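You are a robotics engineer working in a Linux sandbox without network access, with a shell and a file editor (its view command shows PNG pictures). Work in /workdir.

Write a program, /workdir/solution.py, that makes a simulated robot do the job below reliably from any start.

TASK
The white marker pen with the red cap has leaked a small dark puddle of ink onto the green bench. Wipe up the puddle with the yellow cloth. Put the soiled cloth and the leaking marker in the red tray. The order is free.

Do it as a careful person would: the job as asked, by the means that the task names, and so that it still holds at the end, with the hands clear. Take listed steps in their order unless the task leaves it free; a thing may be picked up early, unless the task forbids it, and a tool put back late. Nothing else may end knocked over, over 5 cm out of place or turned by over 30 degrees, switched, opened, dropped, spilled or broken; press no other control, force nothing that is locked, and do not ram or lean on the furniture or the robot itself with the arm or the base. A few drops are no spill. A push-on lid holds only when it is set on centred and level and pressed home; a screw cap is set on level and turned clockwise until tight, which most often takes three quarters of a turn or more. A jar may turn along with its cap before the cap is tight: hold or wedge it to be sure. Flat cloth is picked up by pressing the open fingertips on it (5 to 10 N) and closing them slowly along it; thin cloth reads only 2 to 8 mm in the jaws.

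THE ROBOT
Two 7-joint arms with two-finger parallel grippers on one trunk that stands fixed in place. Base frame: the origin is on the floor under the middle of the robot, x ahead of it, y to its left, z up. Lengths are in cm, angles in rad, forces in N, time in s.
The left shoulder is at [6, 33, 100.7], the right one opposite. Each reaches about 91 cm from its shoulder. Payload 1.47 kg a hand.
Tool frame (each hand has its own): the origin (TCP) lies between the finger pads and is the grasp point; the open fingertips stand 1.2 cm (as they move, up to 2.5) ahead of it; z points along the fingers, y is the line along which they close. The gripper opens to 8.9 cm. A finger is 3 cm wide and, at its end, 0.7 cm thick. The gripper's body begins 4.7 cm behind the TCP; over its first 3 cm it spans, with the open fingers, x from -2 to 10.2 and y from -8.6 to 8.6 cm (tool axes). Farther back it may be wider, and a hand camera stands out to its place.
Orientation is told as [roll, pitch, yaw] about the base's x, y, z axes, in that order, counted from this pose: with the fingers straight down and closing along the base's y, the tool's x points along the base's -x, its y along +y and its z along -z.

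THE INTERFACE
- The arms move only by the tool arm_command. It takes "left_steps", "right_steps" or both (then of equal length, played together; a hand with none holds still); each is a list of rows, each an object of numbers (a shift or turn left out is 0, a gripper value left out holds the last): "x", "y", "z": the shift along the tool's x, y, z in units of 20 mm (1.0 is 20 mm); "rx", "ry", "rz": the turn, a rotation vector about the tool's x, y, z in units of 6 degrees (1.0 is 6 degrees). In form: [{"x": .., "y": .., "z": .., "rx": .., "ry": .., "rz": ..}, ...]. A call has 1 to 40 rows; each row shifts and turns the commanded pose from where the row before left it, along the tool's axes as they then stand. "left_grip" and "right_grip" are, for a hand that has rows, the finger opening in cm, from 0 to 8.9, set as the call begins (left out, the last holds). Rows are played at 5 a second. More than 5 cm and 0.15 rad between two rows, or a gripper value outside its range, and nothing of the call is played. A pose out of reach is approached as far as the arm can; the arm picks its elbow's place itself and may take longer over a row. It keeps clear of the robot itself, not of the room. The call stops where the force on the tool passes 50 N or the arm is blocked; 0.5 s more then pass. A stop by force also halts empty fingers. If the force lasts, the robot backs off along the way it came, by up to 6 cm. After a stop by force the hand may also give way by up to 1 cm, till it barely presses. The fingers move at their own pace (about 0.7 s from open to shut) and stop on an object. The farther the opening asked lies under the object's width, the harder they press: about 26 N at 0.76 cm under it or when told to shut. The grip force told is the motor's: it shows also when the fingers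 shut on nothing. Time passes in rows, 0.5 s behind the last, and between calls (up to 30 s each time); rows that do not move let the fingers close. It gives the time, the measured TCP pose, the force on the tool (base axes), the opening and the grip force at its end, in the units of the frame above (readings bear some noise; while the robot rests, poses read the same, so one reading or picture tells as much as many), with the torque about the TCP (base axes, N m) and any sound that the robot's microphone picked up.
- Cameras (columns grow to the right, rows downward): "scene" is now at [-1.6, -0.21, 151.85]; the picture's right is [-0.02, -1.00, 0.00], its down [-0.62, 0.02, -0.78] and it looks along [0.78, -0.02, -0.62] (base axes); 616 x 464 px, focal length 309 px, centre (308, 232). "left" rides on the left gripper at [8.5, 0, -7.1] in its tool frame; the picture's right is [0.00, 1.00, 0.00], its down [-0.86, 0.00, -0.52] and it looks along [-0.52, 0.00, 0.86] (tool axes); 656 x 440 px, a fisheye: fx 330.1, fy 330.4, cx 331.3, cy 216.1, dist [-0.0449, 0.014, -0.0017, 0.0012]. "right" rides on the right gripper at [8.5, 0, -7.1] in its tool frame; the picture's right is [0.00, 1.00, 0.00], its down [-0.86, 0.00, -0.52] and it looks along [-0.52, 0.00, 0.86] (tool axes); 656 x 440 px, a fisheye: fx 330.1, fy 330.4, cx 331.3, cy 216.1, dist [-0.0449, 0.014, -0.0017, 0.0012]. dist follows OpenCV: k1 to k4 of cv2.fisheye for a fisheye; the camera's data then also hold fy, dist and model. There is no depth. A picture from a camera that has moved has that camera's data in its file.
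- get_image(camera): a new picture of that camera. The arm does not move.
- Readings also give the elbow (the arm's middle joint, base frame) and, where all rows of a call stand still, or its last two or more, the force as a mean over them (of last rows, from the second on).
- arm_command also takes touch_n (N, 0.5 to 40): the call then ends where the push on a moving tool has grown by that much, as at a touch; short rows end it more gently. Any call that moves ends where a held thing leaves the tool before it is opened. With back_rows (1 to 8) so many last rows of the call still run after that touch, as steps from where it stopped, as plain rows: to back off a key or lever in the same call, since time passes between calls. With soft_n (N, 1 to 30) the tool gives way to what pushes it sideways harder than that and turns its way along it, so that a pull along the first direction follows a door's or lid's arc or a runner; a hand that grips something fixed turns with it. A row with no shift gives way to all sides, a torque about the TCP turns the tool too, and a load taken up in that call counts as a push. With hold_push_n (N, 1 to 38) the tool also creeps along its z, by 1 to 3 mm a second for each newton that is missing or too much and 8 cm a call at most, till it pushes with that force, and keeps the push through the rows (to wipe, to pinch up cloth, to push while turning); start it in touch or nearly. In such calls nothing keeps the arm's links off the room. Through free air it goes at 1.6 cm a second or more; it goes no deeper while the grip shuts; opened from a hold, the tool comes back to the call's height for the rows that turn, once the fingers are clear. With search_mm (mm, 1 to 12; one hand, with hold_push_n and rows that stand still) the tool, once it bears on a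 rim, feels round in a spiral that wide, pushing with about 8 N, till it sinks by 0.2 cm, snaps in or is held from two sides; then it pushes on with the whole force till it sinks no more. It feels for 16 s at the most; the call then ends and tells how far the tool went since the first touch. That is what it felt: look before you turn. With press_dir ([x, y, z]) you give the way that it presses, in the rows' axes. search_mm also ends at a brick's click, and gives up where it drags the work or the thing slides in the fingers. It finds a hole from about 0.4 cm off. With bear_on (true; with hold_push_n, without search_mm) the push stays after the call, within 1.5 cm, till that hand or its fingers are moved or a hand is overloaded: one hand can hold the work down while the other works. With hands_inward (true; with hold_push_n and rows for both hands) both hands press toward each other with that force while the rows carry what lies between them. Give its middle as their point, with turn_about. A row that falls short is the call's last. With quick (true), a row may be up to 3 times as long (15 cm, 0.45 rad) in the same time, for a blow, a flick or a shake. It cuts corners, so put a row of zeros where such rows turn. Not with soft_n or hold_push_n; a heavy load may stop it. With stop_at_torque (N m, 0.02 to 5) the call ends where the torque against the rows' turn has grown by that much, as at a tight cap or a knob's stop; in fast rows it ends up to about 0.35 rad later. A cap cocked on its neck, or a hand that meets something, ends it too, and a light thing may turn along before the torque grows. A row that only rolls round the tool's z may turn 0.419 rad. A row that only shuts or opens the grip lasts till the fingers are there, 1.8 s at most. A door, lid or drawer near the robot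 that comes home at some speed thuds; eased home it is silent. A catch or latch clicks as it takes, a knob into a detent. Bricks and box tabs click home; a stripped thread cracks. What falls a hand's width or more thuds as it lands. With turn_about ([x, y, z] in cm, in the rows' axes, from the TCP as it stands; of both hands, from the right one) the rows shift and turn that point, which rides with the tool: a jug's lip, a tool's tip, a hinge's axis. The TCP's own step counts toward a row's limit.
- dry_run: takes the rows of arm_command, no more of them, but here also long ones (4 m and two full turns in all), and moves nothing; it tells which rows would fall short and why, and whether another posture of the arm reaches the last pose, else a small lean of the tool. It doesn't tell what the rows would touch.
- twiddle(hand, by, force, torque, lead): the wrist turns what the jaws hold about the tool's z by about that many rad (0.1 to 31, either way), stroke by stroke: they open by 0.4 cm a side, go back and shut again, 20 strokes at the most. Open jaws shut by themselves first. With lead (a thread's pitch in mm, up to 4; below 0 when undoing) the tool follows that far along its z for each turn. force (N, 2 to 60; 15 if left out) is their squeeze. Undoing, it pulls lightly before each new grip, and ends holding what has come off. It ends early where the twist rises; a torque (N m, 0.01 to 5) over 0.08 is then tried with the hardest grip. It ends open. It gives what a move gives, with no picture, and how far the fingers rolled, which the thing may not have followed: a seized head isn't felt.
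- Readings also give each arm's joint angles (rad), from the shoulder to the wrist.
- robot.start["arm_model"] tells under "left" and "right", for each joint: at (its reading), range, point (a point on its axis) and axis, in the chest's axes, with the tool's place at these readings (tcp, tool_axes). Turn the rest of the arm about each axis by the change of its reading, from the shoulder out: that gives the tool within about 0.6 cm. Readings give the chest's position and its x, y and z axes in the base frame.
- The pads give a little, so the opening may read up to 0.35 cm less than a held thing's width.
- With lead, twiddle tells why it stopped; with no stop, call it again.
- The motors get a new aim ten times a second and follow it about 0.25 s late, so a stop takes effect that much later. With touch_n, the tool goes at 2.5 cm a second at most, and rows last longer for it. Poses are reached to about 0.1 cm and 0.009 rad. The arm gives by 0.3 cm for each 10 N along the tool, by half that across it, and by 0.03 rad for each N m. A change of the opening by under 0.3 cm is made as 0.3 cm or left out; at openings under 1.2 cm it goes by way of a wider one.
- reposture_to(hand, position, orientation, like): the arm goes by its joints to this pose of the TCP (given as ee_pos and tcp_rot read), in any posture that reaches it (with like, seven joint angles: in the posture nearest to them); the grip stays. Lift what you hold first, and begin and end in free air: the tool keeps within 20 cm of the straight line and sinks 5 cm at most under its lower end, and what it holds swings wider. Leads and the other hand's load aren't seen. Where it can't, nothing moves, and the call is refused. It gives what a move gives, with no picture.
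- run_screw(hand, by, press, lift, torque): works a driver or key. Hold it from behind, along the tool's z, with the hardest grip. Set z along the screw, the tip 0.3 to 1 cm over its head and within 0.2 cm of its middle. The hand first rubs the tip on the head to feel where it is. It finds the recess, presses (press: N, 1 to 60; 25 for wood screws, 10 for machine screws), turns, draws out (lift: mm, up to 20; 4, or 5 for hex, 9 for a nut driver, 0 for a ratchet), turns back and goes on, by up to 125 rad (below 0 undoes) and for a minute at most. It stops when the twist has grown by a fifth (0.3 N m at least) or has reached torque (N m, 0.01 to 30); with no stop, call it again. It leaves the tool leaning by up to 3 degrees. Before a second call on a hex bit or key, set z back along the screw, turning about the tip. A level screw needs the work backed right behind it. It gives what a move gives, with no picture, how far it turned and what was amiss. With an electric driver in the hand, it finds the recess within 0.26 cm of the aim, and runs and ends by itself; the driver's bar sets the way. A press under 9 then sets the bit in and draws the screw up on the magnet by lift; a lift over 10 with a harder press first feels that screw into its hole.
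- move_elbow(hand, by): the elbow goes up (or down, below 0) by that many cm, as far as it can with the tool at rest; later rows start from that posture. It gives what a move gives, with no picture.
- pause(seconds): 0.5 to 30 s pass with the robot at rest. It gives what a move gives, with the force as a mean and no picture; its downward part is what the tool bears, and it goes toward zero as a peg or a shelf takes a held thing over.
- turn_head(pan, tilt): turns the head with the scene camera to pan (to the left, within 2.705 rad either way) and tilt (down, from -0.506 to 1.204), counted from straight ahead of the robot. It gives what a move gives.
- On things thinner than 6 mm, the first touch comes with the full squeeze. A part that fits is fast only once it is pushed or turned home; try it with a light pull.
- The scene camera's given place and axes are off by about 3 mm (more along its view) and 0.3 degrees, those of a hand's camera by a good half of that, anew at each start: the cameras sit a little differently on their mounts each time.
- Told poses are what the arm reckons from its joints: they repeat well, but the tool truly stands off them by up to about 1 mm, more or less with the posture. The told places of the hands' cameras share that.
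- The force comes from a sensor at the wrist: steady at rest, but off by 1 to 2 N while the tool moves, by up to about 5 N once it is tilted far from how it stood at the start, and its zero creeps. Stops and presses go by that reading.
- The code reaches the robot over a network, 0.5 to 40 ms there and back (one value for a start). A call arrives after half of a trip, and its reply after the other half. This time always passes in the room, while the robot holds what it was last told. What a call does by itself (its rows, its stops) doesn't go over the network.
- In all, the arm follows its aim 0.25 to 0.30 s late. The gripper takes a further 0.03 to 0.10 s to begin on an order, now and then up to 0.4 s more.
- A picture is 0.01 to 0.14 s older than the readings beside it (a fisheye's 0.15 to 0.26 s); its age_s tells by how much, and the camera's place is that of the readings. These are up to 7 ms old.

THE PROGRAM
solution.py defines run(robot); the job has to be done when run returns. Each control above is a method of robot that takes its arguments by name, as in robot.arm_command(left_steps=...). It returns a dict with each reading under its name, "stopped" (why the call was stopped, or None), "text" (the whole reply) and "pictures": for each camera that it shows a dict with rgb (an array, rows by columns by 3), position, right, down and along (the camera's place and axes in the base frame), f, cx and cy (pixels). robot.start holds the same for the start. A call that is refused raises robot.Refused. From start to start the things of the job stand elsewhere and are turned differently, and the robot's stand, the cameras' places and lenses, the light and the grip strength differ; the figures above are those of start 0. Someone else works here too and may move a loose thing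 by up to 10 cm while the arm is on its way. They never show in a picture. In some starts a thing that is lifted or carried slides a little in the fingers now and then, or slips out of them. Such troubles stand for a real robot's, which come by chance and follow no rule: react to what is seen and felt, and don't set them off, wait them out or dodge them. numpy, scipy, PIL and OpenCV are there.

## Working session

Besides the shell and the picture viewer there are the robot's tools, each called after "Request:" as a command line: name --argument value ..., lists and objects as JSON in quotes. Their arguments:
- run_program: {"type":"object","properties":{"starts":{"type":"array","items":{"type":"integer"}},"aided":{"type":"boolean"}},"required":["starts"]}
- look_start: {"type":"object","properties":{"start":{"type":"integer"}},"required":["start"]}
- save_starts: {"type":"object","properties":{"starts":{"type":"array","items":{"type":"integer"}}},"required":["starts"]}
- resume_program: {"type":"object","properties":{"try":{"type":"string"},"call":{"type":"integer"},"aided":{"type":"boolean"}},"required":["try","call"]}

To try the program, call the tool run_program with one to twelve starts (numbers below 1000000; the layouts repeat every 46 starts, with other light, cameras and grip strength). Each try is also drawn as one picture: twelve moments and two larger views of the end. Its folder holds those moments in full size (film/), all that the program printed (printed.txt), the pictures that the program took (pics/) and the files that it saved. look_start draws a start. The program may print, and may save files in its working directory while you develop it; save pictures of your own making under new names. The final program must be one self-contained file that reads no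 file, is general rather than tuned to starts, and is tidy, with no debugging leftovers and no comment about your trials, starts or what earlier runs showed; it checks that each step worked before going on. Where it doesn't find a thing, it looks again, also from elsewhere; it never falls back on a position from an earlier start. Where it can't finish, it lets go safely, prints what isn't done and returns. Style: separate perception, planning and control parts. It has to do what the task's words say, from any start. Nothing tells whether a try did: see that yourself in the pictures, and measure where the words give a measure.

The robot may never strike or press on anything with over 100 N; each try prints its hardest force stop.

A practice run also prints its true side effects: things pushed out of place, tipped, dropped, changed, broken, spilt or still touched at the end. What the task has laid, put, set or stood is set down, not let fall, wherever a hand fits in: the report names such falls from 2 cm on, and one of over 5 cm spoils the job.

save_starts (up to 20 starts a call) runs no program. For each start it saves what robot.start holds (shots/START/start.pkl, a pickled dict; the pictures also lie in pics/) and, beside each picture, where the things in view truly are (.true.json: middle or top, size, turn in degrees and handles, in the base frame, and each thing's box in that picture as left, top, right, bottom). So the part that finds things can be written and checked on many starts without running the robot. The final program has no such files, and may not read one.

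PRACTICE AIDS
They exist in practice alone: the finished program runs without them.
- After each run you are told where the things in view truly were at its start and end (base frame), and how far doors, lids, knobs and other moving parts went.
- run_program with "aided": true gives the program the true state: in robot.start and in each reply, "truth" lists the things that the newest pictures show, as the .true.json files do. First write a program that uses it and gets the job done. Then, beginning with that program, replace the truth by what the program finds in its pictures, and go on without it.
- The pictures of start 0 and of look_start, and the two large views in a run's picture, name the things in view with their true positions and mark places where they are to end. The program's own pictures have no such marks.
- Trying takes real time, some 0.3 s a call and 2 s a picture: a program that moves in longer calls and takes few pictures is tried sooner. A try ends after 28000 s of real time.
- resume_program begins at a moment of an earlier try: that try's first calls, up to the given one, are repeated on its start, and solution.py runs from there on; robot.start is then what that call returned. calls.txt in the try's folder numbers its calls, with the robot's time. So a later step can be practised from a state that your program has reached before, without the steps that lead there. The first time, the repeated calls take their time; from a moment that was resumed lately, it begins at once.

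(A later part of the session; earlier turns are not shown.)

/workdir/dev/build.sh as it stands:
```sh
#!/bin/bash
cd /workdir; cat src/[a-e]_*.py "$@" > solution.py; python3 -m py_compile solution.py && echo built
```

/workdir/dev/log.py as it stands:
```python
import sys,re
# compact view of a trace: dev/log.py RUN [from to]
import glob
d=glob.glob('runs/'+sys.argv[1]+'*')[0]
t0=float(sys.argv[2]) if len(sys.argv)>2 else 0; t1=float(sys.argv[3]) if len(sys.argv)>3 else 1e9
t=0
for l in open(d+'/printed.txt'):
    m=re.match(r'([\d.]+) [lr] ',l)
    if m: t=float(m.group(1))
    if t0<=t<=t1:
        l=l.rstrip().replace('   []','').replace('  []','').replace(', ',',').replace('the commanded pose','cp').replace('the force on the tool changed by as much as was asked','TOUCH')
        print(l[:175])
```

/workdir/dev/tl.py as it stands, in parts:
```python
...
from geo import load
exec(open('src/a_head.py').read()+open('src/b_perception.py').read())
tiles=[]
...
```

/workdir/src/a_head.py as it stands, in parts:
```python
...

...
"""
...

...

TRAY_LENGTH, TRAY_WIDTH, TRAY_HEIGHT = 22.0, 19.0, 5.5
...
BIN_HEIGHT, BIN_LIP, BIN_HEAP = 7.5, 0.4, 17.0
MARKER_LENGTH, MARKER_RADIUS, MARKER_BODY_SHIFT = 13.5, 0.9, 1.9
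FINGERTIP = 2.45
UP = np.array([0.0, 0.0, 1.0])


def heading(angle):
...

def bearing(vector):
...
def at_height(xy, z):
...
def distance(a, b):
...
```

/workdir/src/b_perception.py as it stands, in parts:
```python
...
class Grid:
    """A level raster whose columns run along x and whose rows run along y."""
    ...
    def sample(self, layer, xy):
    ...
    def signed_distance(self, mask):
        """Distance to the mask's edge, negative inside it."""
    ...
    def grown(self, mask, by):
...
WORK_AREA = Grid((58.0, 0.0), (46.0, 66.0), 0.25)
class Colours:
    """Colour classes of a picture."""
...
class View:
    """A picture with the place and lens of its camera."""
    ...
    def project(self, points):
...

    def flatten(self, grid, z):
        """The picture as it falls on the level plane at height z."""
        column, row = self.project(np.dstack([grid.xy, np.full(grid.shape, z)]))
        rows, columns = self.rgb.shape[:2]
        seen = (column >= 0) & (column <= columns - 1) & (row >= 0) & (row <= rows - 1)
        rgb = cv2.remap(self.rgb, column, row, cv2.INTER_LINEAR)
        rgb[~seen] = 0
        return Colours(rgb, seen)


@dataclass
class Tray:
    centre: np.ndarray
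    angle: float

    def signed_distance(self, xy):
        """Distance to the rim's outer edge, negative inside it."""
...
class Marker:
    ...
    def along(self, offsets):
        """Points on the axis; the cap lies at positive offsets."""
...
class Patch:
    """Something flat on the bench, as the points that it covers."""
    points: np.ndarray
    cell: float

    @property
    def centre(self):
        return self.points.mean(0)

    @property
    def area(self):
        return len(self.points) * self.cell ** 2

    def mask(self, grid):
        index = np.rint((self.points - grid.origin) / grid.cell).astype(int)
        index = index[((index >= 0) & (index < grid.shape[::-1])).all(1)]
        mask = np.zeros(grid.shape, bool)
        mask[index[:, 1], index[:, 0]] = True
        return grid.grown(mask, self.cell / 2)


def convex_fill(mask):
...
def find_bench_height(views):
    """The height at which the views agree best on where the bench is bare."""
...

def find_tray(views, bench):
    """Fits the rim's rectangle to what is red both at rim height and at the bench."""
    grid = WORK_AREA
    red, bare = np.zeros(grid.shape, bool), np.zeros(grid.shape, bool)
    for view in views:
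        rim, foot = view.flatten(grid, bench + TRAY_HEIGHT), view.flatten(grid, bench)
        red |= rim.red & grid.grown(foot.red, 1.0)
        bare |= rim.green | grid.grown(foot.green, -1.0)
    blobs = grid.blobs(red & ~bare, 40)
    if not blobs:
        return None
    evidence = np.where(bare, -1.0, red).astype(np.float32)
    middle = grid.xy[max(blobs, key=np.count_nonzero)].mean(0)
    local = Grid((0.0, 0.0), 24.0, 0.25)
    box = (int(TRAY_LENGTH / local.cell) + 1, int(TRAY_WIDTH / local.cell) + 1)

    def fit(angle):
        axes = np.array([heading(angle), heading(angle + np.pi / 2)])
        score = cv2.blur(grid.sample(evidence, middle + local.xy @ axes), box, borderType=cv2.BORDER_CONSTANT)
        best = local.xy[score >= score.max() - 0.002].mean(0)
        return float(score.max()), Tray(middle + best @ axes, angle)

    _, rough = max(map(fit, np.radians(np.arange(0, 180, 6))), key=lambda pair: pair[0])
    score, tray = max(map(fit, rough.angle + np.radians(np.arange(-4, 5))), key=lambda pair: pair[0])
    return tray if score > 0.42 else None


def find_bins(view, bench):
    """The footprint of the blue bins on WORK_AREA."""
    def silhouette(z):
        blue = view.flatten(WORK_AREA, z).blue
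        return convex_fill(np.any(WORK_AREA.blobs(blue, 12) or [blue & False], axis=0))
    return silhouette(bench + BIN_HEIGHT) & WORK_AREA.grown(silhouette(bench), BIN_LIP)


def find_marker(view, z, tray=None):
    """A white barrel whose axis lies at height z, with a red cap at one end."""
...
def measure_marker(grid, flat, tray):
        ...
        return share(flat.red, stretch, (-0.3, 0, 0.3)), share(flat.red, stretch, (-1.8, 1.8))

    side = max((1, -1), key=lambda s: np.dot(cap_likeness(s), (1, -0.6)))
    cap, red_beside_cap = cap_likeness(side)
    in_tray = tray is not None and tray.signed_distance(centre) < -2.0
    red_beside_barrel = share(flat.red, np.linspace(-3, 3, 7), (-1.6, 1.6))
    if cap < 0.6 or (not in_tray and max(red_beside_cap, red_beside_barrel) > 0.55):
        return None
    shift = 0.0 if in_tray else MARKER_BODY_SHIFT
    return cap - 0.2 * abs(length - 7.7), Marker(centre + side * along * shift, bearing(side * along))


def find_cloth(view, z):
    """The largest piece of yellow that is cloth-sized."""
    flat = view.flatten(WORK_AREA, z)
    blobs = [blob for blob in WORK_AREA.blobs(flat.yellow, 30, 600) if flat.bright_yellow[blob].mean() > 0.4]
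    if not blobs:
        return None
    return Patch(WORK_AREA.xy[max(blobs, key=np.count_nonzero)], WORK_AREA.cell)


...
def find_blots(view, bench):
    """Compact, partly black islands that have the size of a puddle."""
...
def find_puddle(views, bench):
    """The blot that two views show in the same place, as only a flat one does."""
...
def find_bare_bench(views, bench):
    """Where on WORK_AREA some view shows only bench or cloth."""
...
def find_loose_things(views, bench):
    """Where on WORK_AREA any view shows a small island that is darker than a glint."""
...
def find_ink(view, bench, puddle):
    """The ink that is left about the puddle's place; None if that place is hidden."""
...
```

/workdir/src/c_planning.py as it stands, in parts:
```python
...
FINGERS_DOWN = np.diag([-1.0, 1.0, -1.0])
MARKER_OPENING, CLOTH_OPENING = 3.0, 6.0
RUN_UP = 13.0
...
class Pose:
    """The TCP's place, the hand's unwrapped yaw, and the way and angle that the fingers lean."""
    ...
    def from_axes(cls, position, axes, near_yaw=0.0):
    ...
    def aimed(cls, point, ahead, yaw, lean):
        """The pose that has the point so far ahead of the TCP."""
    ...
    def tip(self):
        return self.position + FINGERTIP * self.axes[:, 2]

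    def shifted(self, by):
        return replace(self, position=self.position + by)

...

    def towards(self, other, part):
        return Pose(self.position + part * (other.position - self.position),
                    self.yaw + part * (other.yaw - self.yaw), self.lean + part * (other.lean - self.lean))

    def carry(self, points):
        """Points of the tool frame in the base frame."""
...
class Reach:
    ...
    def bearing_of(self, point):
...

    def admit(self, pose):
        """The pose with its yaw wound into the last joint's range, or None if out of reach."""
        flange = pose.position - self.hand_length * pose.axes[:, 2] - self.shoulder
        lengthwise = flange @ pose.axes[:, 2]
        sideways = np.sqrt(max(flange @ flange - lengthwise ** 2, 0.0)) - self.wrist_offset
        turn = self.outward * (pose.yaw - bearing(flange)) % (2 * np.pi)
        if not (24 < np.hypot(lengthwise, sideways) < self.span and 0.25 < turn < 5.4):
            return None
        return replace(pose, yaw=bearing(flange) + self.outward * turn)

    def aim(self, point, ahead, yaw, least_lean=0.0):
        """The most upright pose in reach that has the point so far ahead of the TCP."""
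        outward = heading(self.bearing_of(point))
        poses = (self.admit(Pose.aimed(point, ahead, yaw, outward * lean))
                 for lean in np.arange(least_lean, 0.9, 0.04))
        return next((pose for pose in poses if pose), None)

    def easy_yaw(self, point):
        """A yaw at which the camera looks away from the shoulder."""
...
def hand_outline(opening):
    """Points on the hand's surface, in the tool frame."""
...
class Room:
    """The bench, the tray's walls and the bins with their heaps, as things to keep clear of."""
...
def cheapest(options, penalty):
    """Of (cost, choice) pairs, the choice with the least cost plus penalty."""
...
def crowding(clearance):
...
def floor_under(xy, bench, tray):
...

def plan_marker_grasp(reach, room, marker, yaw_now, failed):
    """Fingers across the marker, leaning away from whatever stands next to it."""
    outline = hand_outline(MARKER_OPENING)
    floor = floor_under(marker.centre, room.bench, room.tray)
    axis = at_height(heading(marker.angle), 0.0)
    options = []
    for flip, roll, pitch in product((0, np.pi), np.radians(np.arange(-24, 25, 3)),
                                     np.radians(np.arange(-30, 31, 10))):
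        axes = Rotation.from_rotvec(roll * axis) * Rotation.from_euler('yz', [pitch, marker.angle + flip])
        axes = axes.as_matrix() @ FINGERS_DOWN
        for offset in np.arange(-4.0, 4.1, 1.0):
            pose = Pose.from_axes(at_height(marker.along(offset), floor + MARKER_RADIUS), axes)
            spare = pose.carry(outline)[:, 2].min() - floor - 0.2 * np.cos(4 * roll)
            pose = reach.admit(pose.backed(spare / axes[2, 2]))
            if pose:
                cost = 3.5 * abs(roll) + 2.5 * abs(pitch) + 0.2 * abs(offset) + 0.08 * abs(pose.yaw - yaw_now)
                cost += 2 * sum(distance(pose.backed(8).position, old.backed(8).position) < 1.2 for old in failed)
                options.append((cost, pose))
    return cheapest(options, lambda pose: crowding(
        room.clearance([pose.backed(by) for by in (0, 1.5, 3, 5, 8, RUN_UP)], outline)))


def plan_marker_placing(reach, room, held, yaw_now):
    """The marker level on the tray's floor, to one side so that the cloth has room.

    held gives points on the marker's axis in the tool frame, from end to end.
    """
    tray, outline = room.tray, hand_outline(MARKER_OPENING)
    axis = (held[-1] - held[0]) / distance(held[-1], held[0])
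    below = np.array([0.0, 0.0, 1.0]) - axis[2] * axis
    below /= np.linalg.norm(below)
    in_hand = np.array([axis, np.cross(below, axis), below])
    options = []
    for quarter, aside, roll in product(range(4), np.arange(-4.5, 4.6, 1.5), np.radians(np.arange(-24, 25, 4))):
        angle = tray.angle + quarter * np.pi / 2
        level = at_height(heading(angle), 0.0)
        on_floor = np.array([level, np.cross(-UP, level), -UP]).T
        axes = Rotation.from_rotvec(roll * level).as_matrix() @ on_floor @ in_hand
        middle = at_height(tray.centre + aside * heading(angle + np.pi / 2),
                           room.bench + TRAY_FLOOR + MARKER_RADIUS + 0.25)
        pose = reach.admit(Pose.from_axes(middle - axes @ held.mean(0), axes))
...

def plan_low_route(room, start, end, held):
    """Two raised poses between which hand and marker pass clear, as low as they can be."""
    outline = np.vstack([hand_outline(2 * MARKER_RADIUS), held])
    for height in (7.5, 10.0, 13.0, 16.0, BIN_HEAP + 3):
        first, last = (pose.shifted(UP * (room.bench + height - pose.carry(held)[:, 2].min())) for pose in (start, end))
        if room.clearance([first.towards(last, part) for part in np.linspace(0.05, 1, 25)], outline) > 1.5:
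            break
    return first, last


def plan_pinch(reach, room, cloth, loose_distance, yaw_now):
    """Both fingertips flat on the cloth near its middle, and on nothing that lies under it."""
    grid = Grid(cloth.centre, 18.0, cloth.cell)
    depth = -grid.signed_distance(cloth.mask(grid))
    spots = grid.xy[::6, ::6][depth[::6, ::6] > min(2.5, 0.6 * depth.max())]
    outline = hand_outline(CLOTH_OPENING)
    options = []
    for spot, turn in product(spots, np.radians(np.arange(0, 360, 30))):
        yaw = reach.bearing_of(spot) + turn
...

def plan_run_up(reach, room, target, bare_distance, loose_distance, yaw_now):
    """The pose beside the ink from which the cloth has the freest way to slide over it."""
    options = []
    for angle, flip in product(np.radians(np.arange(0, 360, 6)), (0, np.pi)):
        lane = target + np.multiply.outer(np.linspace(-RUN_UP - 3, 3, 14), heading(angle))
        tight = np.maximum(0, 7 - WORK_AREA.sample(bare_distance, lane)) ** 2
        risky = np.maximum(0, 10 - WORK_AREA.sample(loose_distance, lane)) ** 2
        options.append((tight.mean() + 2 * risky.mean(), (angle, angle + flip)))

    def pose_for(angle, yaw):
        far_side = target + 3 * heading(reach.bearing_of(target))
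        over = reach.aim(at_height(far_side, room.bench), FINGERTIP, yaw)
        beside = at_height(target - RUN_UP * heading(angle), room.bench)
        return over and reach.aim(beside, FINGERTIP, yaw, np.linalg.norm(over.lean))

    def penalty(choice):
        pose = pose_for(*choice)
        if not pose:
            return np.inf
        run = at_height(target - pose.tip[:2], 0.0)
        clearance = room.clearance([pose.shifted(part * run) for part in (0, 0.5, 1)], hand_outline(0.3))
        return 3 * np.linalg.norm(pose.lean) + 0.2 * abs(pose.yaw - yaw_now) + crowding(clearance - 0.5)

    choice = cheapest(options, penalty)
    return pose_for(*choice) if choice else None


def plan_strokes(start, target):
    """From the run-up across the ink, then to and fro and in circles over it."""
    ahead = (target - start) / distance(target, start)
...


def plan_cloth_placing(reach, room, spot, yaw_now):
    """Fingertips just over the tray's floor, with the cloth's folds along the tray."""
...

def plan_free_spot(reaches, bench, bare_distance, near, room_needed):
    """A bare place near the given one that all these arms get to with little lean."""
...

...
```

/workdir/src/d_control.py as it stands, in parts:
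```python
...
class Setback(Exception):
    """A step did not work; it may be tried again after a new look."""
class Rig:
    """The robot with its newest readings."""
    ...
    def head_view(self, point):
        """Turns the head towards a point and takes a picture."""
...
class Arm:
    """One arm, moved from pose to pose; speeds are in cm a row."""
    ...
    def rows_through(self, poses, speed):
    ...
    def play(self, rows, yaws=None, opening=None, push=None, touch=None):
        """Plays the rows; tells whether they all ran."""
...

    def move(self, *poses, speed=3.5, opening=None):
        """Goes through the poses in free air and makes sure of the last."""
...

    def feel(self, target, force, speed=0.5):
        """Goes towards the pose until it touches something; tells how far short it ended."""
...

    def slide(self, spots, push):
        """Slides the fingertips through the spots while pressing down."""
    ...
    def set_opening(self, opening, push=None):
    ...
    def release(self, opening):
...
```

View /workdir/v/m.png

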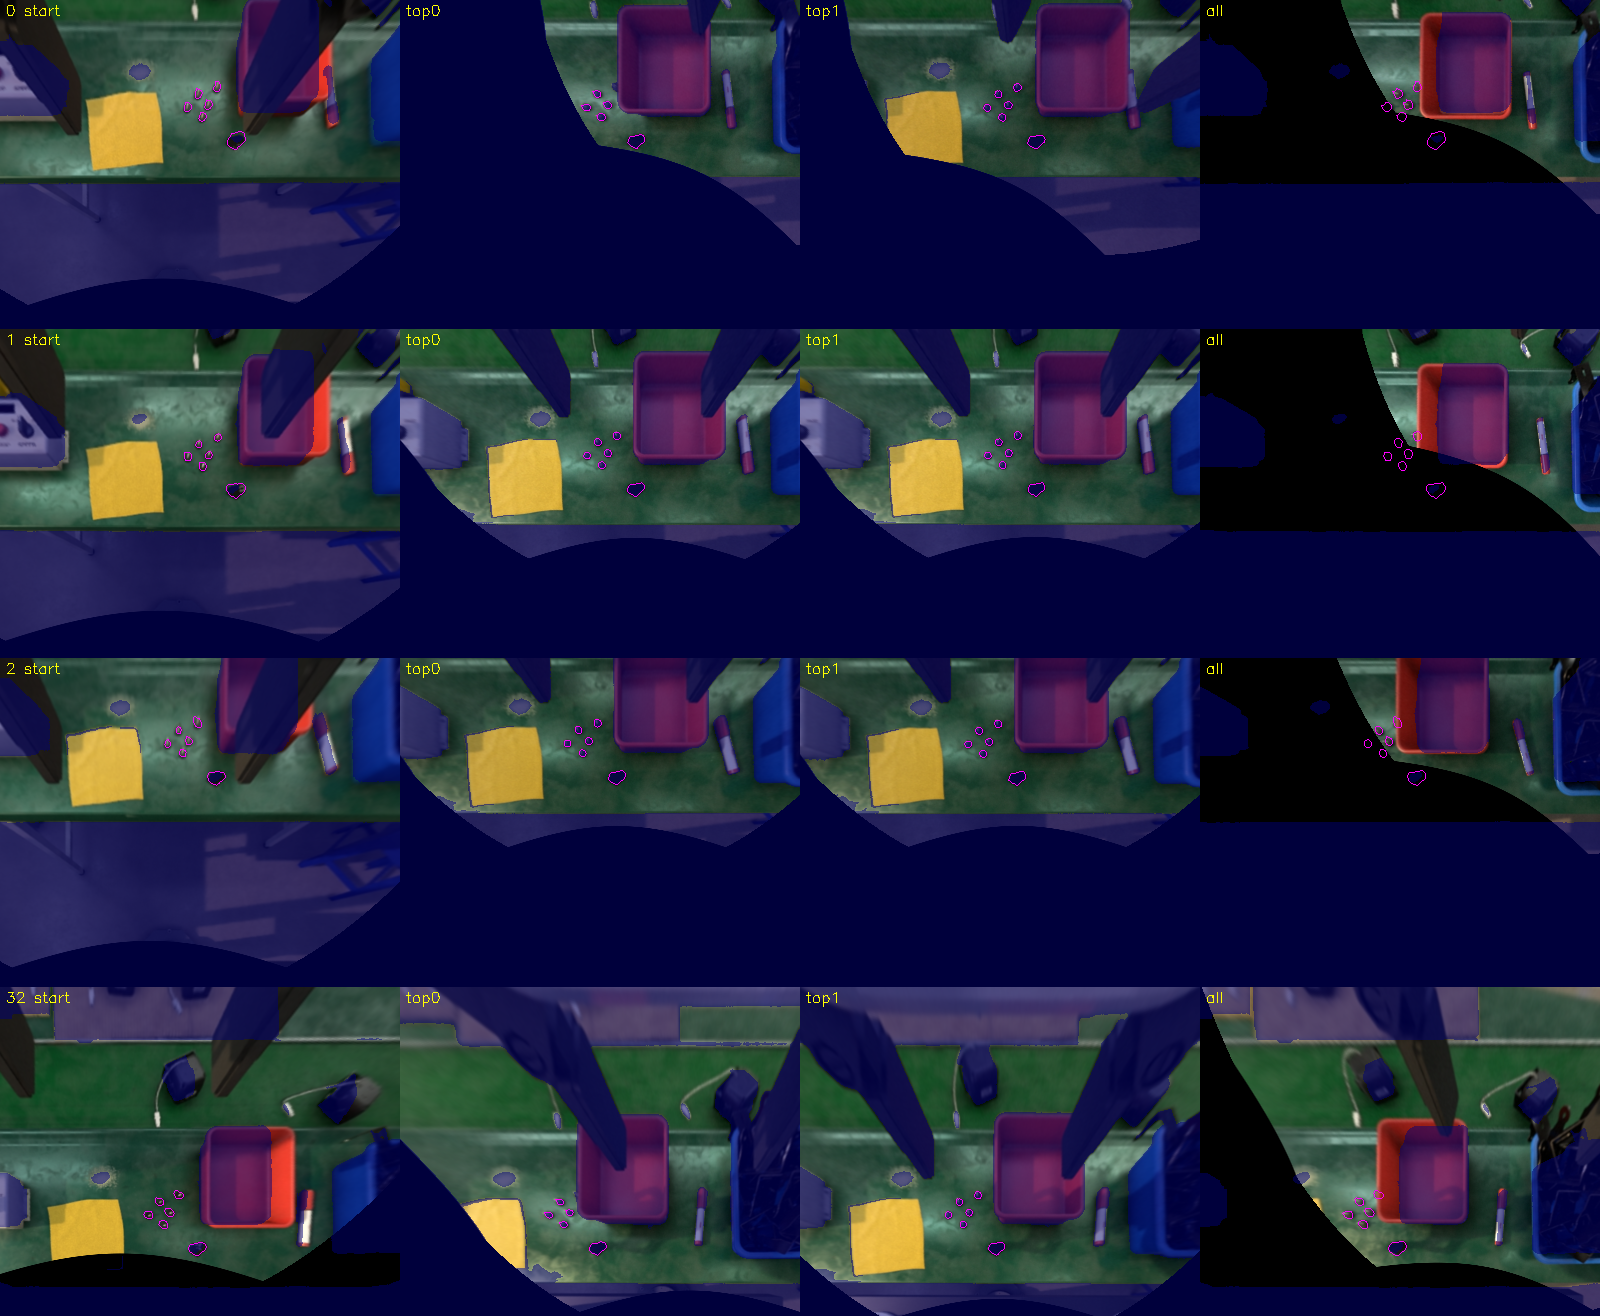

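```bash
cd /workdir; python3 - <<'E'
def edit(path, pairs):
    s=open(path).read()
    for a,b,new in pairs:
        i=s.index(a); j=s.index(b,i+1) if b else len(s)
        s=s[:i]+new+s[j:]
    open(path,'w').write(s)

edit('src/a_head.py',[("MARKER_LENGTH, MARKER_RADIUS","FINGERTIP","""MARKER_LENGTH, MARKER_RADIUS = 13.5, 0.9
BARREL_LENGTH, BARREL_SHIFT = 7.7, 1.9
""")])
s=open('src/b_perception.py').read().replace('MARKER_BODY_SHIFT','BARREL_SHIFT').replace('abs(length - 7.7)','abs(length - BARREL_LENGTH)')
open('src/b_perception.py','w').write(s)
edit('src/b_perception.py',[
("def find_tray(","def find_bins(",'''def find_tray(views, bench, known=None):
    """Fits the rim's rectangle to what is red both at rim height and at the bench.

    A known tray is kept unless the views clearly speak for another place.
    """
    grid = WORK_AREA
    red, bare = np.zeros(grid.shape, bool), np.zeros(grid.shape, bool)
    for view in views:
        rim, foot = view.flatten(grid, bench + TRAY_HEIGHT), view.flatten(grid, bench)
        red |= rim.red & grid.grown(foot.red, 1.0)
        bare |= rim.green | grid.grown(foot.green, -1.0)
    blobs = grid.blobs(red & ~bare, 40)
    if not blobs:
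        return None
    evidence = np.where(bare, -1.0, red).astype(np.float32)
    middle = grid.xy[max(blobs, key=np.count_nonzero)].mean(0)
    local = Grid((0.0, 0.0), 24.0, 0.25)
    box = (int(TRAY_LENGTH / local.cell) + 1, int(TRAY_WIDTH / local.cell) + 1)

    def fit(angle):
        axes = np.array([heading(angle), heading(angle + np.pi / 2)])
        score = cv2.blur(grid.sample(evidence, middle + local.xy @ axes), box, borderType=cv2.BORDER_CONSTANT)
        return Tray(middle + local.xy[score >= score.max() - 0.002].mean(0) @ axes, angle)

    def support(tray):
        return float(evidence[tray.signed_distance(grid.xy) < 0].mean())

    rough = max(map(fit, np.radians(np.arange(0, 180, 6))), key=support)
    tray = max(map(fit, rough.angle + np.radians(np.arange(-4, 5))), key=support)
    if support(tray) < 0.42:
        return None
    return known if known and support(known) > support(tray) - 0.07 else tray


'''),
("def find_cloth(","def find_cloth(view",""),
][:1])
s=open('src/b_perception.py').read()
s=s.replace('''def find_cloth(view, z):''','''def find_marker_shift(view, ends):
    """How far the marker lies, towards its cap, from where these two ends are expected."""
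    axis = (ends[1] - ends[0]) / distance(*ends)
    offsets = np.arange(-14.0, 14.0, 0.1)
    strip = view.colours_at(ends.mean(0) + offsets[None, :, None] * axis)

    def agreement(shift):
        barrel = np.abs(offsets - shift + BARREL_SHIFT) < BARREL_LENGTH / 2
        return np.count_nonzero(strip.seen & (strip.white == barrel)) - 2 * abs(shift)
    return float(max(np.arange(-8.0, 8.1, 0.25), key=agreement))


def find_cloth(view, z):''')
s=s.replace('''    def flatten(self, grid, z):
        """The picture as it falls on the level plane at height z."""
        column, row = self.project(np.dstack([grid.xy, np.full(grid.shape, z)]))
''','''    def colours_at(self, points):
        column, row = self.project(points)
''').replace('''        return Colours(rgb, seen)

''','''        return Colours(rgb, seen)

    def flatten(self, grid, z):
        """The picture as it falls on the level plane at height z."""
        return self.colours_at(np.dstack([grid.xy, np.full(grid.shape, z)]))

''',1)
open('src/b_perception.py','w').write(s)

edit('src/c_planning.py',[
("MARKER_OPENING, CLOTH_OPENING","@dataclass",'''MARKER_OPENING, MARKER_CAGE, CLOTH_OPENING = 3.0, 2.2, 6.0
FIRM_ROLL = np.radians(14)
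STANDOFF, RUN_UP = 13.0, 13.0


'''),
("    def shifted(self, by):","    def towards(",'''    @property
    def roll(self):
        """How far one finger stands higher than the other, as an angle."""
        return abs(float(np.arcsin(self.axes[2, 1])))

    def shifted(self, by):
        return replace(self, position=self.position + by)

    def backed(self, by):
        return self.shifted(-by * self.axes[:, 2])

    def backed_to(self, z):
        """Backed out along the fingers until the TCP is no lower than z."""
        return self.backed(max(0.0, z - self.position[2]) / -self.axes[2, 2])

'''),
("    def admit(self, pose):","    def aim(",'''    def flange(self, pose):
        return pose.position - self.hand_length * pose.axes[:, 2] - self.shoulder

    def stretch(self, pose):
        """The least distance from the shoulder to the wrist."""
        flange = self.flange(pose)
        lengthwise = flange @ pose.axes[:, 2]
        return np.hypot(lengthwise, np.sqrt(max(flange @ flange - lengthwise ** 2, 0.0)) - self.wrist_offset)

    def admit(self, pose):
        """The pose with its yaw wound into the last joint's range, or None if out of reach."""
        towards = bearing(self.flange(pose))
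        turn = self.outward * (pose.yaw - towards) % (2 * np.pi)
        if not (24 < self.stretch(pose) < self.span and 0.25 < turn < 5.4):
            return None
        return replace(pose, yaw=towards + self.outward * turn)

    def drawn_in(self, pose):
        """The pose moved level towards the shoulder as far as it takes to be in reach."""
        inward = at_height(-heading(self.bearing_of(pose.position)), 0.0)
        poses = (pose.shifted(by * inward) for by in np.arange(0.0, 15.0, 0.5))
        return next((near for near in poses if self.stretch(near) < self.span), pose)

'''),
("def plan_marker_grasp(","def plan_marker_placing(",'''def plan_marker_grasp(reach, room, marker, yaw_now, failed):
    """Fingers across the marker, leaning away from whatever stands next to it."""
    outline = hand_outline(MARKER_OPENING)
    floor = floor_under(marker.centre, room.bench, room.tray)
    axis = at_height(heading(marker.angle), 0.0)
    options = []
    for flip, roll, pitch in product((0, np.pi), np.radians(np.arange(-33, 34, 3)),
                                     np.radians(np.arange(-30, 31, 10))):
        axes = Rotation.from_rotvec(roll * axis) * Rotation.from_euler('yz', [pitch, marker.angle + flip])
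        axes = axes.as_matrix() @ FINGERS_DOWN
        for offset in np.arange(-4.0, 4.1, 1.0):
            pose = Pose.from_axes(at_height(marker.along(offset), floor + MARKER_RADIUS), axes)
            pose = reach.admit(pose.backed((pose.carry(outline)[:, 2].min() - floor) / axes[2, 2]))
            if pose:
                cost = 3.5 * abs(roll) + 0.6 * (pose.roll > FIRM_ROLL) + 3 * abs(pitch) + 0.2 * abs(offset)
                cost += 2 * sum(distance(pose.backed(8).position, old.backed(8).position) < 1.2 for old in failed)
                options.append((cost + 0.08 * abs(pose.yaw - yaw_now), pose))
    return cheapest(options, lambda pose: crowding(
        room.clearance([pose.backed(by) for by in (0, 1.5, 3, 5, 8, STANDOFF)], outline)))


def plan_drawing_out(reach, room, grasp, held, loose_distance):
    """The shift along the bench to a near place where an upright hand can take the marker."""
    outline = hand_outline(MARKER_OPENING)
    both = np.vstack([outline, held])
    upright = Pose.aimed(grasp.tip, FINGERTIP, grasp.yaw, np.zeros(2))
    least = min(0.5, room.clearance([grasp], both)) - 0.2
    options = [(0.15 * length, at_height(length * heading(angle), 0.0))
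               for length, angle in product(np.arange(2.0, 10.1, 1.0), np.radians(np.arange(0, 360, 15)))]

    def penalty(shift):
        path = [grasp.shifted(part * shift) for part in (0.25, 0.5, 0.75, 1)]
        if room.clearance(path, both) < least or not reach.admit(path[-1]):
            return np.inf
        to_loose = WORK_AREA.sample(loose_distance, path[-1].carry(held)[:, :2]).min()
        return max(0.0, 1.0 - room.clearance([upright.shifted(shift)], outline)) + max(0.0, 3.5 - to_loose)
    return cheapest(options, penalty)


'''),
("def plan_low_route(","def plan_pinch(",'''def plan_low_route(reach, room, start, end, held):
    """Raised poses through which hand and marker pass clear, as low as they can be."""
    outline = np.vstack([hand_outline(2 * MARKER_RADIUS), held])
    for height in (7.5, 10.0, 13.0, 16.0, BIN_HEAP + 3):
        first, last = (reach.drawn_in(pose.backed_to(pose.position[2] + room.bench + height - lowest))
                       for pose, lowest in ((start, start.carry(held)[:, 2].min()), (end, end.carry(held)[:, 2].min())))
        unturned = reach.drawn_in(replace(first, position=last.position))
        enough = min(1.2, room.clearance([first], outline) - 0.1)
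        for route in ([first, last], [first, unturned, last]):
            way = [a.towards(b, part) for a, b in zip(route, route[1:]) for part in np.linspace(0, 1, 25)]
            if room.clearance(way, outline) > enough:
                return route
    return [first, last]


'''),
("def plan_run_up(","def plan_strokes(",'''def plan_run_up(reach, room, target, bare_distance, loose_distance, yaw_now):
    """The pose beside the ink from which the cloth, broadside on, has the freest way to slide over it."""
    options = []
    for angle, side in product(np.radians(np.arange(0, 360, 6)), (-1, 1)):
        lane = target + np.multiply.outer(np.linspace(-RUN_UP - 3, 3, 14), heading(angle))
        tight = np.maximum(0, 7 - WORK_AREA.sample(bare_distance, lane)) ** 2
        risky = np.maximum(0, 10 - WORK_AREA.sample(loose_distance, lane)) ** 2
        options.append((tight.mean() + 2 * risky.mean(), (angle, angle + side * np.pi / 2)))

    def pose_for(angle, yaw):
        far_side = target + 3 * heading(reach.bearing_of(target))
        over = reach.aim(at_height(far_side, room.bench), FINGERTIP, yaw)
        beside = at_height(target - RUN_UP * heading(angle), room.bench)
        return over and reach.aim(beside, FINGERTIP, yaw, np.linalg.norm(over.lean))

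    def penalty(choice):
        pose = pose_for(*choice)
        if not pose:
            return np.inf
        run = at_height(target - pose.tip[:2], 0.0)
        clearance = room.clearance([pose.shifted(part * run) for part in (0, 0.5, 1)], hand_outline(0.3))
        return 3 * np.linalg.norm(pose.lean) + 0.2 * abs(pose.yaw - yaw_now) + crowding(clearance - 0.5)

    choice = cheapest(options, penalty)
    return pose_for(*choice) if choice else None


'''),
("def plan_free_spot(",None,'''def plan_free_spot(reaches, room, bare_distance, near, room_needed):
    """A bare place near the given one that all these arms get to with little lean."""
    spots, free = WORK_AREA.xy[::6, ::6].reshape(-1, 2), bare_distance[::6, ::6].ravel()
    options = [(0.1 * distance(spot, near) + max(0.0, room_needed - width), spot)
               for spot, width in zip(spots, free) if width > room_needed / 2]

    def penalty(spot):
        poses = [reach.aim(at_height(spot, room.bench), FINGERTIP, reach.easy_yaw(spot)) for reach in reaches]
        if not all(poses):
            return np.inf
        clearance = room.clearance(poses, hand_outline(MARKER_OPENING))
        return 8 * max(np.linalg.norm(pose.lean) for pose in poses) + crowding(clearance - 1.0)
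    return cheapest(options, penalty)


'''),
])

edit('src/d_control.py',[
("    def move(self, *poses","    def feel(",'''    def miss(self, target):
        pose = self.pose
        return distance(pose.position, target.position) + 12 * distance(pose.axes, target.axes)

    def move(self, target, speed=3.5, opening=None, slack=0.35):
        """Goes to the pose through free air and makes sure that it got there."""
        if not target:
            raise Setback(f'a place is out of the {self.side} arm\\'s reach')
        for _ in range(2):
            if self.miss(target) < slack and (opening is None or abs(opening - self.gap) < 0.3):
                return
            if not self.play(*self.rows_through([target], speed), opening=opening):
                raise Setback(f'the {self.side} hand was stopped on its way')
        if self.miss(target) > 2.5:
            raise Setback(f'the {self.side} hand did not get to its place')

'''),
])
E
cat > src/e_job.py <<'E'
# ----------------------------------------------------------------------- job

class Job:
    """The order of the steps, what is known of the bench, and the checks."""

    CRUISE = 21.0
    LOOK = 24.0
    TRIES = 8
    WIPES = 4
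    INK_LEFT = 0.03

    def __init__(self, robot):
        self.rig = Rig(robot)
        self.arms = [Arm(self.rig, side) for side in ('right', 'left')]
        self.worker, self.helper = self.arms
        self.bench = self.tray = self.puddle = self.ink = None
        self.marker_place = self.cloth_place = None
        self.bins = np.zeros(WORK_AREA.shape, bool)
        self.start_views, self.top_views = [], []
        self.failed_grasps = []
        self.cloth_hang = 0.0
        self.cloth_aim = np.zeros(2)
        self.wipes = 0
        self.to_do = {'wiping up the puddle', 'putting the marker in the tray', 'putting the cloth in the tray'}

    @property
    def room(self):
        return Room(self.bench, self.tray, self.bins)

    # Getting about and looking

    def travel(self, arm, target, opening=None):
        """Out to cruising height, across, and in to the target."""
        if not target:
            raise Setback(f'a place is out of the {arm.side} arm\'s reach')
        leaving, arriving = (arm.reach.drawn_in(pose.backed_to(self.bench + self.CRUISE))
                             for pose in (arm.pose, target))
        arm.move(leaving, slack=1.5)
        arm.move(arriving, opening=opening, slack=1.5)
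        arm.move(target)

    def park(self, arm):
        parking = arm.reach.parking()
        if distance(arm.pose.position, parking.position) > 3:
            self.travel(arm, parking)

    def look_at(self, spot, arm=None):
        """A hand camera's view from above a spot on the bench."""
        arm = arm or self.worker
        point = at_height(spot, self.bench)
        yaws = (arm.yaw, arm.reach.easy_yaw(point), arm.reach.easy_yaw(point) + 0.5 * arm.reach.outward)
        pose = next(filter(None, (arm.reach.aim(point, self.LOOK, yaw) for yaw in yaws)), None)
        self.travel(arm, pose, opening=8.9)
        self.top_views = self.top_views[-3:] + [arm.view()]
        return self.top_views[-1]

    def looks_around(self, first):
        """Views of one place after another: the given one, then all along the bench."""
        if first is not None:
            yield self.look_at(first)
        for aside in (-8, 14, 34):
            yield self.look_at(self.tray.centre + (-16, aside))
        yield self.look_at(self.tray.centre)
        self.park(self.worker)
        yield self.rig.head_view(at_height(self.tray.centre, self.bench))
        yield self.look_at(self.tray.centre + (-14, 42), self.helper)
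        self.park(self.helper)

    def search(self, name, finder, last_place):
        """A thing and the view that shows it."""
        for view in self.looks_around(last_place):
            thing = finder(view)
            if thing:
                self.park(self.helper)
                return thing, view
        raise Setback(f'the {name} is nowhere to be seen')

    def see_tray(self, *views):
        """Takes the tray's place from these views if they show it; tells how far it was off."""
        tray = find_tray(views, self.bench, self.tray)
        if not tray:
            return None
        shift = distance(tray.centre, self.tray.centre)
        self.tray = tray
        return shift

    def look_into_tray(self):
        for _ in range(3):
            view = self.look_at(self.tray.centre)
            shift = self.see_tray(view)
            if shift is None:
                self.see_tray(self.rig.head_view(at_height(self.tray.centre, self.bench)))
            elif shift < 4:
                return view
        raise Setback('the tray is not to be seen')

    def see_marker(self, view):
        return find_marker(view, self.bench + MARKER_RADIUS, self.tray)

    def see_cloth(self, view):
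        return find_cloth(view, self.bench + 0.3)

    def bench_maps(self, with_puddle=True):
        """Distances on WORK_AREA to anything but bare bench, and to small loose things."""
        views = self.start_views + self.top_views
        loose = find_loose_things(views, self.bench)
        taken = ~find_bare_bench(views, self.bench) | loose
        if not with_puddle:
            dry = ~WORK_AREA.grown(self.puddle.mask(WORK_AREA), 2.0)
            loose, taken = loose & dry, taken & dry
        taken |= self.tray.signed_distance(WORK_AREA.xy) < 0
        return WORK_AREA.signed_distance(taken), WORK_AREA.signed_distance(loose)

    def free_spot(self, arms, near, room_needed):
        return plan_free_spot([arm.reach for arm in arms], self.room, self.bench_maps()[0], near, room_needed)

    # Survey

    def first_views(self):
        """The start's pictures, then those from other directions of head and hands."""
        yield [View(picture) for picture in self.rig.robot.start['pictures'].values()]
        for ahead, aside in product((62.0, 40.0), (0.0, 20.0, -20.0)):
            for arm in self.arms:
                place = at_height((ahead - 16, aside + 24 * arm.reach.outward), arm.reach.shoulder[2] + 12)
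                arm.move(arm.reach.aim(place, 0.0, arm.reach.easy_yaw(place)))
            scene = self.rig.head_view(np.array([ahead, aside, self.worker.reach.shoulder[2] - 25]))
            yield [scene] + [arm.view() for arm in self.arms]

    def survey(self):
        for views in self.first_views():
            bench = find_bench_height(views)
            tray = bench and find_tray(views, bench)
            if tray:
                break
        else:
            raise Setback('the bench with the tray and the cloth is not to be seen')
        self.bench, self.tray, self.start_views = bench, tray, views
        self.worker, self.helper = sorted(self.arms, key=lambda arm: distance(arm.reach.shoulder[:2], tray.centre))
        self.park(self.helper)
        self.feel_bench()
        views = self.top_views[-1:] + sorted(views, key=lambda view: view.position[2])
        marker = next(filter(None, map(self.see_marker, views)), None)
        cloth = max(filter(None, map(self.see_cloth, views)), key=lambda patch: patch.area, default=None)
        self.marker_place = marker and marker.centre
        self.cloth_place = cloth and cloth.centre
        self.tray = find_tray(views, self.bench) or tray

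    def feel_bench(self):
        """Sharpens the bench's height with a light touch on a bare spot before the tray."""
        arm = self.worker
        place = self.tray.centre - 16 * heading(arm.reach.bearing_of(self.tray.centre))
        view = self.look_at(place)
        self.bins = find_bins(view, self.bench)
        bare_distance = WORK_AREA.signed_distance(~find_bare_bench([view], self.bench))
        spot = plan_free_spot([arm.reach], self.room, bare_distance, place, 5.5)
        if spot is None:
            return
        pose = arm.reach.aim(at_height(spot, self.bench), FINGERTIP, arm.reach.easy_yaw(spot))
        self.travel(arm, pose.shifted(4 * UP), opening=MARKER_OPENING)
        arm.feel(pose.shifted(-2 * UP), 2.5, speed=0.3)
        felt = arm.pose.carry(hand_outline(MARKER_OPENING))[:, 2].min()
        if abs(felt - self.bench) < 1.5:
            self.bench = felt

    def locate_puddle(self):
        """Finds the puddle in two views, and takes its outline from above."""
        rough = find_puddle(self.start_views + self.top_views, self.bench)
        for view in self.looks_around(rough and rough.centre):
            rough = find_puddle(self.start_views + self.top_views + [view] * (view not in self.top_views), self.bench)
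            if rough:
                self.park(self.helper)
                if distance(self.worker.pose.tip[:2], rough.centre) > 8:
                    view = self.look_at(rough.centre)
                blots = [Patch(WORK_AREA.xy[blob], WORK_AREA.cell) for blob in find_blots(view, self.bench)]
                self.puddle = next((blot for blot in blots if distance(blot.centre, rough.centre) < 2), rough)
                self.ink = self.puddle
                return
        raise Setback('the puddle is nowhere to be seen')

    # The marker

    def stow_marker(self):
        marker, view = self.search('marker', self.see_marker, self.marker_place)
        self.marker_place = marker.centre
        self.see_tray(view)
        if not self.marker_is_in_tray(marker):
            self.lay_marker_in_tray(self.pick_up_marker(view))
        marker = self.see_marker(self.look_into_tray())
        if not marker or not self.marker_is_in_tray(marker):
            raise Setback('the marker is not seen in the tray')
        self.marker_place = marker.centre
        self.to_do.discard('putting the marker in the tray')

    def marker_is_in_tray(self, marker):
        barrel_ends = marker.along(np.array([-0.5, 0.5]) * BARREL_LENGTH)
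        return self.tray.signed_distance(barrel_ends).max() < -1

    def line_up_on_marker(self, view):
        """Plans the grasp anew from nearer by until the marker is seen to lie as planned."""
        arm = self.worker
        grasp = marker = None
        if distance(arm.pose.tip[:2], self.marker_place) > 8:
            view = self.look_at(self.marker_place)
        for _ in range(6):
            planned_for, marker = marker, self.see_marker(view)
            if not marker:
                raise Setback('the marker is no longer where it was')
            self.marker_place = marker.centre
            tray_shift = self.see_tray(view) or 0.0
            self.bins = find_bins(view, self.bench)
            ends = np.array([-5.0, 5.0])
            if grasp and np.abs(marker.along(ends) - planned_for.along(ends)).max() < 0.8 and tray_shift < 1:
                sideways = heading(marker.angle + np.pi / 2)
                offset = (grasp.tip[:2] - marker.centre) @ heading(marker.angle)
                error = (marker.along(offset) - planned_for.along(offset)) @ sideways
                return grasp.shifted(at_height(error * sideways, 0.0)), marker
            grasp = plan_marker_grasp(arm.reach, self.room, marker, arm.yaw, self.failed_grasps)
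            if not grasp:
                raise Setback('no clear grasp on the marker')
            self.travel(arm, grasp.backed(STANDOFF), opening=MARKER_OPENING)
            view = arm.view()
        raise Setback('the marker does not lie still')

    def straddle_marker(self, view):
        """Sets the fingertips down on either side of the marker; gives its axis in the tool frame."""
        arm = self.worker
        grasp, marker = self.line_up_on_marker(view)
        arm.move(grasp.backed(8))
        if arm.feel(grasp.backed(1.0), 3) > 0.5 or arm.feel(grasp.backed(-1.0), 2.5, speed=0.2) > 1.4:
            self.failed_grasps.append(grasp)
            raise Setback('the hand met something on its way to the marker')
        axis = marker.along(np.linspace(-0.5, 0.5, 7) * MARKER_LENGTH)
        z = floor_under(marker.centre, self.bench, self.tray) + MARKER_RADIUS
        held = (np.column_stack([axis, np.full(len(axis), z)]) - arm.pose.position) @ arm.pose.axes
        return held * (1, 0, 1)

    def draw_marker_out(self, held):
        """Slides the marker away from a wall, loosely caged by the leaning fingers."""
        arm = self.worker
        shift = plan_drawing_out(arm.reach, self.room, arm.pose, held, self.bench_maps()[1])
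        if shift is None:
            return False
        arm.set_opening(MARKER_CAGE)
        arm.feel(arm.pose.shifted(-0.6 * UP), 2.5, speed=0.2)
        arm.feel(arm.pose.shifted(shift + 0.15 * UP), 8)
        self.marker_place = arm.pose.carry(held).mean(0)[:2]
        arm.move(arm.pose.shifted(0.4 * UP), slack=0.0, opening=MARKER_OPENING)
        return True

    def pick_up_marker(self, view):
        """Lifts the marker; gives points on its axis in the tool frame."""
        arm = self.worker
        held = self.straddle_marker(view)
        for _ in range(2):
            if arm.pose.roll < FIRM_ROLL or not self.draw_marker_out(held):
                break
            held = self.straddle_marker(self.look_at(self.marker_place))
        arm.set_opening(0.0)
        arm.grasp('marker', 1.2)
        held = self.measure_hold(held, arm.view())
        arm.move(arm.pose.backed(6), speed=1.5, slack=1.0)
        return held

    def measure_hold(self, held, view):
        shift = find_marker_shift(view, self.worker.pose.carry(held[[0, -1]]))
        return held + shift * (held[-1] - held[0]) / MARKER_LENGTH

    def lay_marker_in_tray(self, held):
        arm = self.worker
        for _ in range(4):
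            placing = plan_marker_placing(arm.reach, self.room, held, arm.yaw)
            if not placing:
                raise Setback('no clear way to lay the marker in the tray')
            for pose in plan_low_route(arm.reach, self.room, arm.pose, placing, held):
                arm.move(pose, speed=2.0, slack=0.8)
            self.marker_place = placing.carry(held).mean(0)[:2]
            view = arm.view()
            planned_for, held = held, self.measure_hold(held, view)
            if (self.see_tray(view, self.rig.view('scene')) or 0.0) + distance(held[0], planned_for[0]) < 1.1:
                break
        if arm.feel(placing, 5) > 2.0:
            raise Setback('the marker met something above the tray\'s floor')
        arm.release(MARKER_OPENING)
        arm.move(arm.pose.backed(10), speed=2.0, slack=1.5)

    # The cloth

    @property
    def must_wipe(self):
        return bool(self.ink) and self.wipes < self.WIPES

    def use_and_stow_cloth(self):
        cloth, view = self.search('cloth', self.see_cloth, self.cloth_place)
        self.cloth_place = cloth.centre
        if self.must_wipe or not self.cloth_is_in_tray(view):
            self.fetch_cloth(cloth)
            if self.must_wipe:
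                self.wipe()
            self.lay_cloth_in_tray()
        view = self.look_into_tray()
        cloth = self.see_cloth(view)
        if not cloth:
            raise Setback('the cloth is not seen in the tray')
        self.cloth_place = cloth.centre
        if not self.cloth_is_in_tray(view):
            self.cloth_aim = np.clip(self.tray.centre - cloth.centre, -2.5, 2.5)
            raise Setback('the cloth hangs out of the tray')
        self.to_do.discard('putting the cloth in the tray')

    def cloth_is_in_tray(self, view):
        cloth = find_cloth(view, self.bench + TRAY_HEIGHT)
        return bool(cloth) and np.mean(self.tray.signed_distance(cloth.points) < 0.0) > 0.98

    def fetch_cloth(self, cloth):
        """Leaves the cloth hanging from the worker's hand; the helper brings it nearer if need be."""
        if plan_pinch(self.worker.reach, self.room, cloth, self.bench_maps()[1], self.worker.yaw):
            self.pick_up_cloth(self.worker, cloth)
            return
        arm = self.helper
        spot = self.free_spot(self.arms, cloth.centre, 9.0)
        if spot is None:
            raise Setback('no place to pass the cloth from hand to hand')
        self.park(self.worker)
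        self.pick_up_cloth(arm, cloth)
        self.land_cloth(arm, arm.reach.aim(at_height(spot, self.bench), FINGERTIP, arm.yaw))
        arm.release(CLOTH_OPENING)
        self.park(arm)
        self.pick_up_cloth(self.worker, self.search('cloth', self.see_cloth, spot)[0])

    def pick_up_cloth(self, arm, cloth):
        loose_distance = self.bench_maps()[1]
        for _ in range(5):
            pinch = plan_pinch(arm.reach, self.room, cloth, loose_distance, arm.yaw)
            if not pinch:
                raise Setback('no clear pinch on the cloth')
            self.travel(arm, pinch.backed(17), opening=CLOTH_OPENING)
            planned_for, cloth = cloth, self.see_cloth(arm.view())
            if not cloth:
                raise Setback('the cloth is no longer where it was')
            self.cloth_place = cloth.centre
            if distance(cloth.centre, planned_for.centre) < 1.5:
                break
        arm.move(pinch.backed(4.5))
        if arm.feel(pinch.shifted(-1.2 * UP), 3) > 4.5:
            raise Setback('the hand met something on its way to the cloth')
        arm.play([{}] * 4, push=7)
        for opening in np.arange(CLOTH_OPENING - 1, -0.5, -1.0):
            arm.set_opening(opening, push=7)
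        arm.grasp('cloth', 0.08)
        lay_flat = cloth.area > 280
        self.cloth_hang = np.linalg.norm(cloth.points - pinch.tip[:2], axis=1).max() if lay_flat else 17.0
        self.dangle(arm, arm.pose)

    def dangle(self, arm, pose):
        """Takes the cloth to above the pose, where it hangs clear of the tray's rim."""
        tip = at_height(pose.tip, self.bench + TRAY_HEIGHT + self.cloth_hang + 1.0)
        arm.move(arm.reach.aim(tip, FINGERTIP, pose.yaw, np.linalg.norm(pose.lean)), speed=2.5, slack=1.5)

    def land_cloth(self, arm, pose):
        """Carries the hanging cloth over the pose and lowers it until the fingers bear on it."""
        if not pose:
            raise Setback('no clear place to set the cloth down')
        self.dangle(arm, pose)
        self.cloth_place = pose.tip[:2]
        arm.move(pose.shifted(3 * UP), speed=2.0, slack=1.0)
        arm.feel(pose.shifted(-0.5 * UP), 4)

    def wipe(self):
        """Slides the cloth over the ink from beside it, and looks, until none is left."""
        arm = self.worker
        run_up = plan_run_up(arm.reach, self.room, self.puddle.centre, *self.bench_maps(with_puddle=False), arm.yaw)
        while self.must_wipe:
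            self.land_cloth(arm, run_up)
            arm.slide(plan_strokes(run_up.tip[:2], self.ink.centre), push=6)
            self.wipes += 1
            self.dangle(arm, arm.pose)
            self.dangle(arm, run_up)
            self.check_ink(arm.view())

    def check_ink(self, view):
        ink = find_ink(view, self.bench, self.puddle)
        if ink is not None:
            self.ink = ink if ink.area > self.INK_LEFT else None
        if not self.ink:
            self.to_do.discard('wiping up the puddle')

    def lay_cloth_in_tray(self):
        arm = self.worker
        for _ in range(4):
            aside = np.zeros(2)
            if self.marker_place is not None and self.tray.signed_distance(self.marker_place) < 0:
                aside = 0.25 * (self.tray.centre - self.marker_place)
            placing = plan_cloth_placing(arm.reach, self.room, self.tray.centre + aside + self.cloth_aim, arm.yaw)
            if not placing:
                raise Setback('no clear way to lay the cloth in the tray')
            self.dangle(arm, placing)
            self.cloth_place = self.tray.centre
            if (self.see_tray(arm.view(), self.rig.view('scene')) or 0.0) < 1.2:
                break
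        arm.move(placing.shifted(5 * UP), speed=1.5, slack=1.0)
        arm.feel(placing, 4)
        arm.release(5.0)
        arm.move(arm.pose.backed(12), speed=1.5, slack=1.5)

    # Recovery and the whole

    def free_hands(self):
        """Sets down whatever a hand still holds, and draws the hands up clear of the bench."""
        for arm in self.arms:
            if arm.load:
                self.set_down(arm)
            pose = arm.pose
            if self.bench and pose.position[2] < self.bench + self.CRUISE - 3:
                clear = arm.reach.drawn_in(pose.backed_to(self.bench + self.CRUISE))
                arm.play(*arm.rows_through([clear], 1.5), opening=max(arm.gap, MARKER_OPENING))
        if self.bench:
            self.park(self.helper)

    def set_down(self, arm):
        name, pose = arm.load, arm.pose
        spot = self.free_spot([arm], pose.tip[:2], 8.0)
        try:
            if spot is not None:
                over = arm.reach.drawn_in(pose.backed_to(self.bench + self.CRUISE))
                arm.move(over, speed=2.0, slack=1.5)
                arm.move(arm.reach.aim(at_height(spot, over.tip[2]), FINGERTIP, arm.reach.easy_yaw(spot)), speed=2.0)
        except Setback as setback:
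            print(f'while setting the {name} down: {setback}')
        arm.load = None
        pose = arm.pose
        arm.feel(pose.shifted(UP * (self.bench - pose.tip[2])), 4)
        arm.release(MARKER_OPENING + 1)
        setattr(self, f'{name}_place', arm.pose.tip[:2])

    def persist(self, step):
        """Tries a step until it works; tells whether it did."""
        for _ in range(self.TRIES):
            try:
                step()
                return True
            except Setback as setback:
                print(f'{step.__name__}: {setback}')
                self.free_hands()
        return False

    def run(self):
        try:
            if self.persist(self.survey):
                self.persist(self.stow_marker)
                self.persist(self.locate_puddle)
                self.persist(self.use_and_stow_cloth)
                if self.ink:
                    self.check_ink(self.look_at(self.puddle.centre))
        except Setback as setback:
            print(f'stopped: {setback}')
        print('not done: ' + ', '.join(sorted(self.to_do)) if self.to_do else 'done')


def run(robot):
    Job(robot).run()
E
cat > dev/trace.py <<'E'


# ---- dev trace
import traceback as _tb
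_log=open('trace.txt','w')
def _p(*a): print(*a,file=_log,flush=True)
_cmd=Rig.command
def _command(self,**a):
    r=_cmd(self,**a); l=self.readings
    h='left' if 'left_steps' in a else 'right'
    st=[f.name for f in _tb.extract_stack() if f.name not in('_command','play','run','persist','<module>','_run_code','_run_module_as_main')][-3:]
    extra=[x for x in l['text'].split('\n') if any(w in x for w in ('short','sound','heard','thud','reach'))]
    _p(l['time_s'],h[0],'/'.join(st),len(a[h+'_steps']),l[h+'_ee_pos'],l[h+'_tcp_rot'],'F',l[h+'_force'],'gap',l[h+'_finger_gap'],(r or '')[:75],' '.join(extra)[:200])
    return r
Rig.command=_command
_print=print
def print(*a,**k):
    _print(*a,**k)
    if 'file' not in k: _p('!!',*a)
def _wrap(name,fmt):
    f=globals()[name]
    def g(*a,**k):
        r=f(*a,**k); _p('   >',name,'None' if r is None else fmt(r)); return r
    globals()[name]=g
_P=lambda p:f'{p.position.round(2)} yaw {np.degrees(p.yaw):.0f} lean {np.degrees(p.lean).round(0)}'
for n in ('plan_marker_grasp','plan_marker_placing','plan_pinch','plan_run_up','plan_cloth_placing'): _wrap(n,_P)
for n in ('find_tray','find_marker'): _wrap(n,lambda m:f'{m.centre.round(2)} {np.degrees(m.angle):.1f}')
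for n in ('find_cloth','find_puddle','find_ink'): _wrap(n,lambda m:f'{m.centre.round(2) if m.area else None} area {m.area:.3f}')
for n in ('find_bench_height','plan_free_spot','plan_drawing_out','find_marker_shift'): _wrap(n,str)
_wrap('plan_low_route',lambda r:[p.position.round(1) for p in r])
E
sed -i "s#/printed.txt#/trace.txt#" dev/log.py; dev/build.sh dev/trace.py; python3 -m pyflakes solution.py 2>/dev/null
```

```text
built
```

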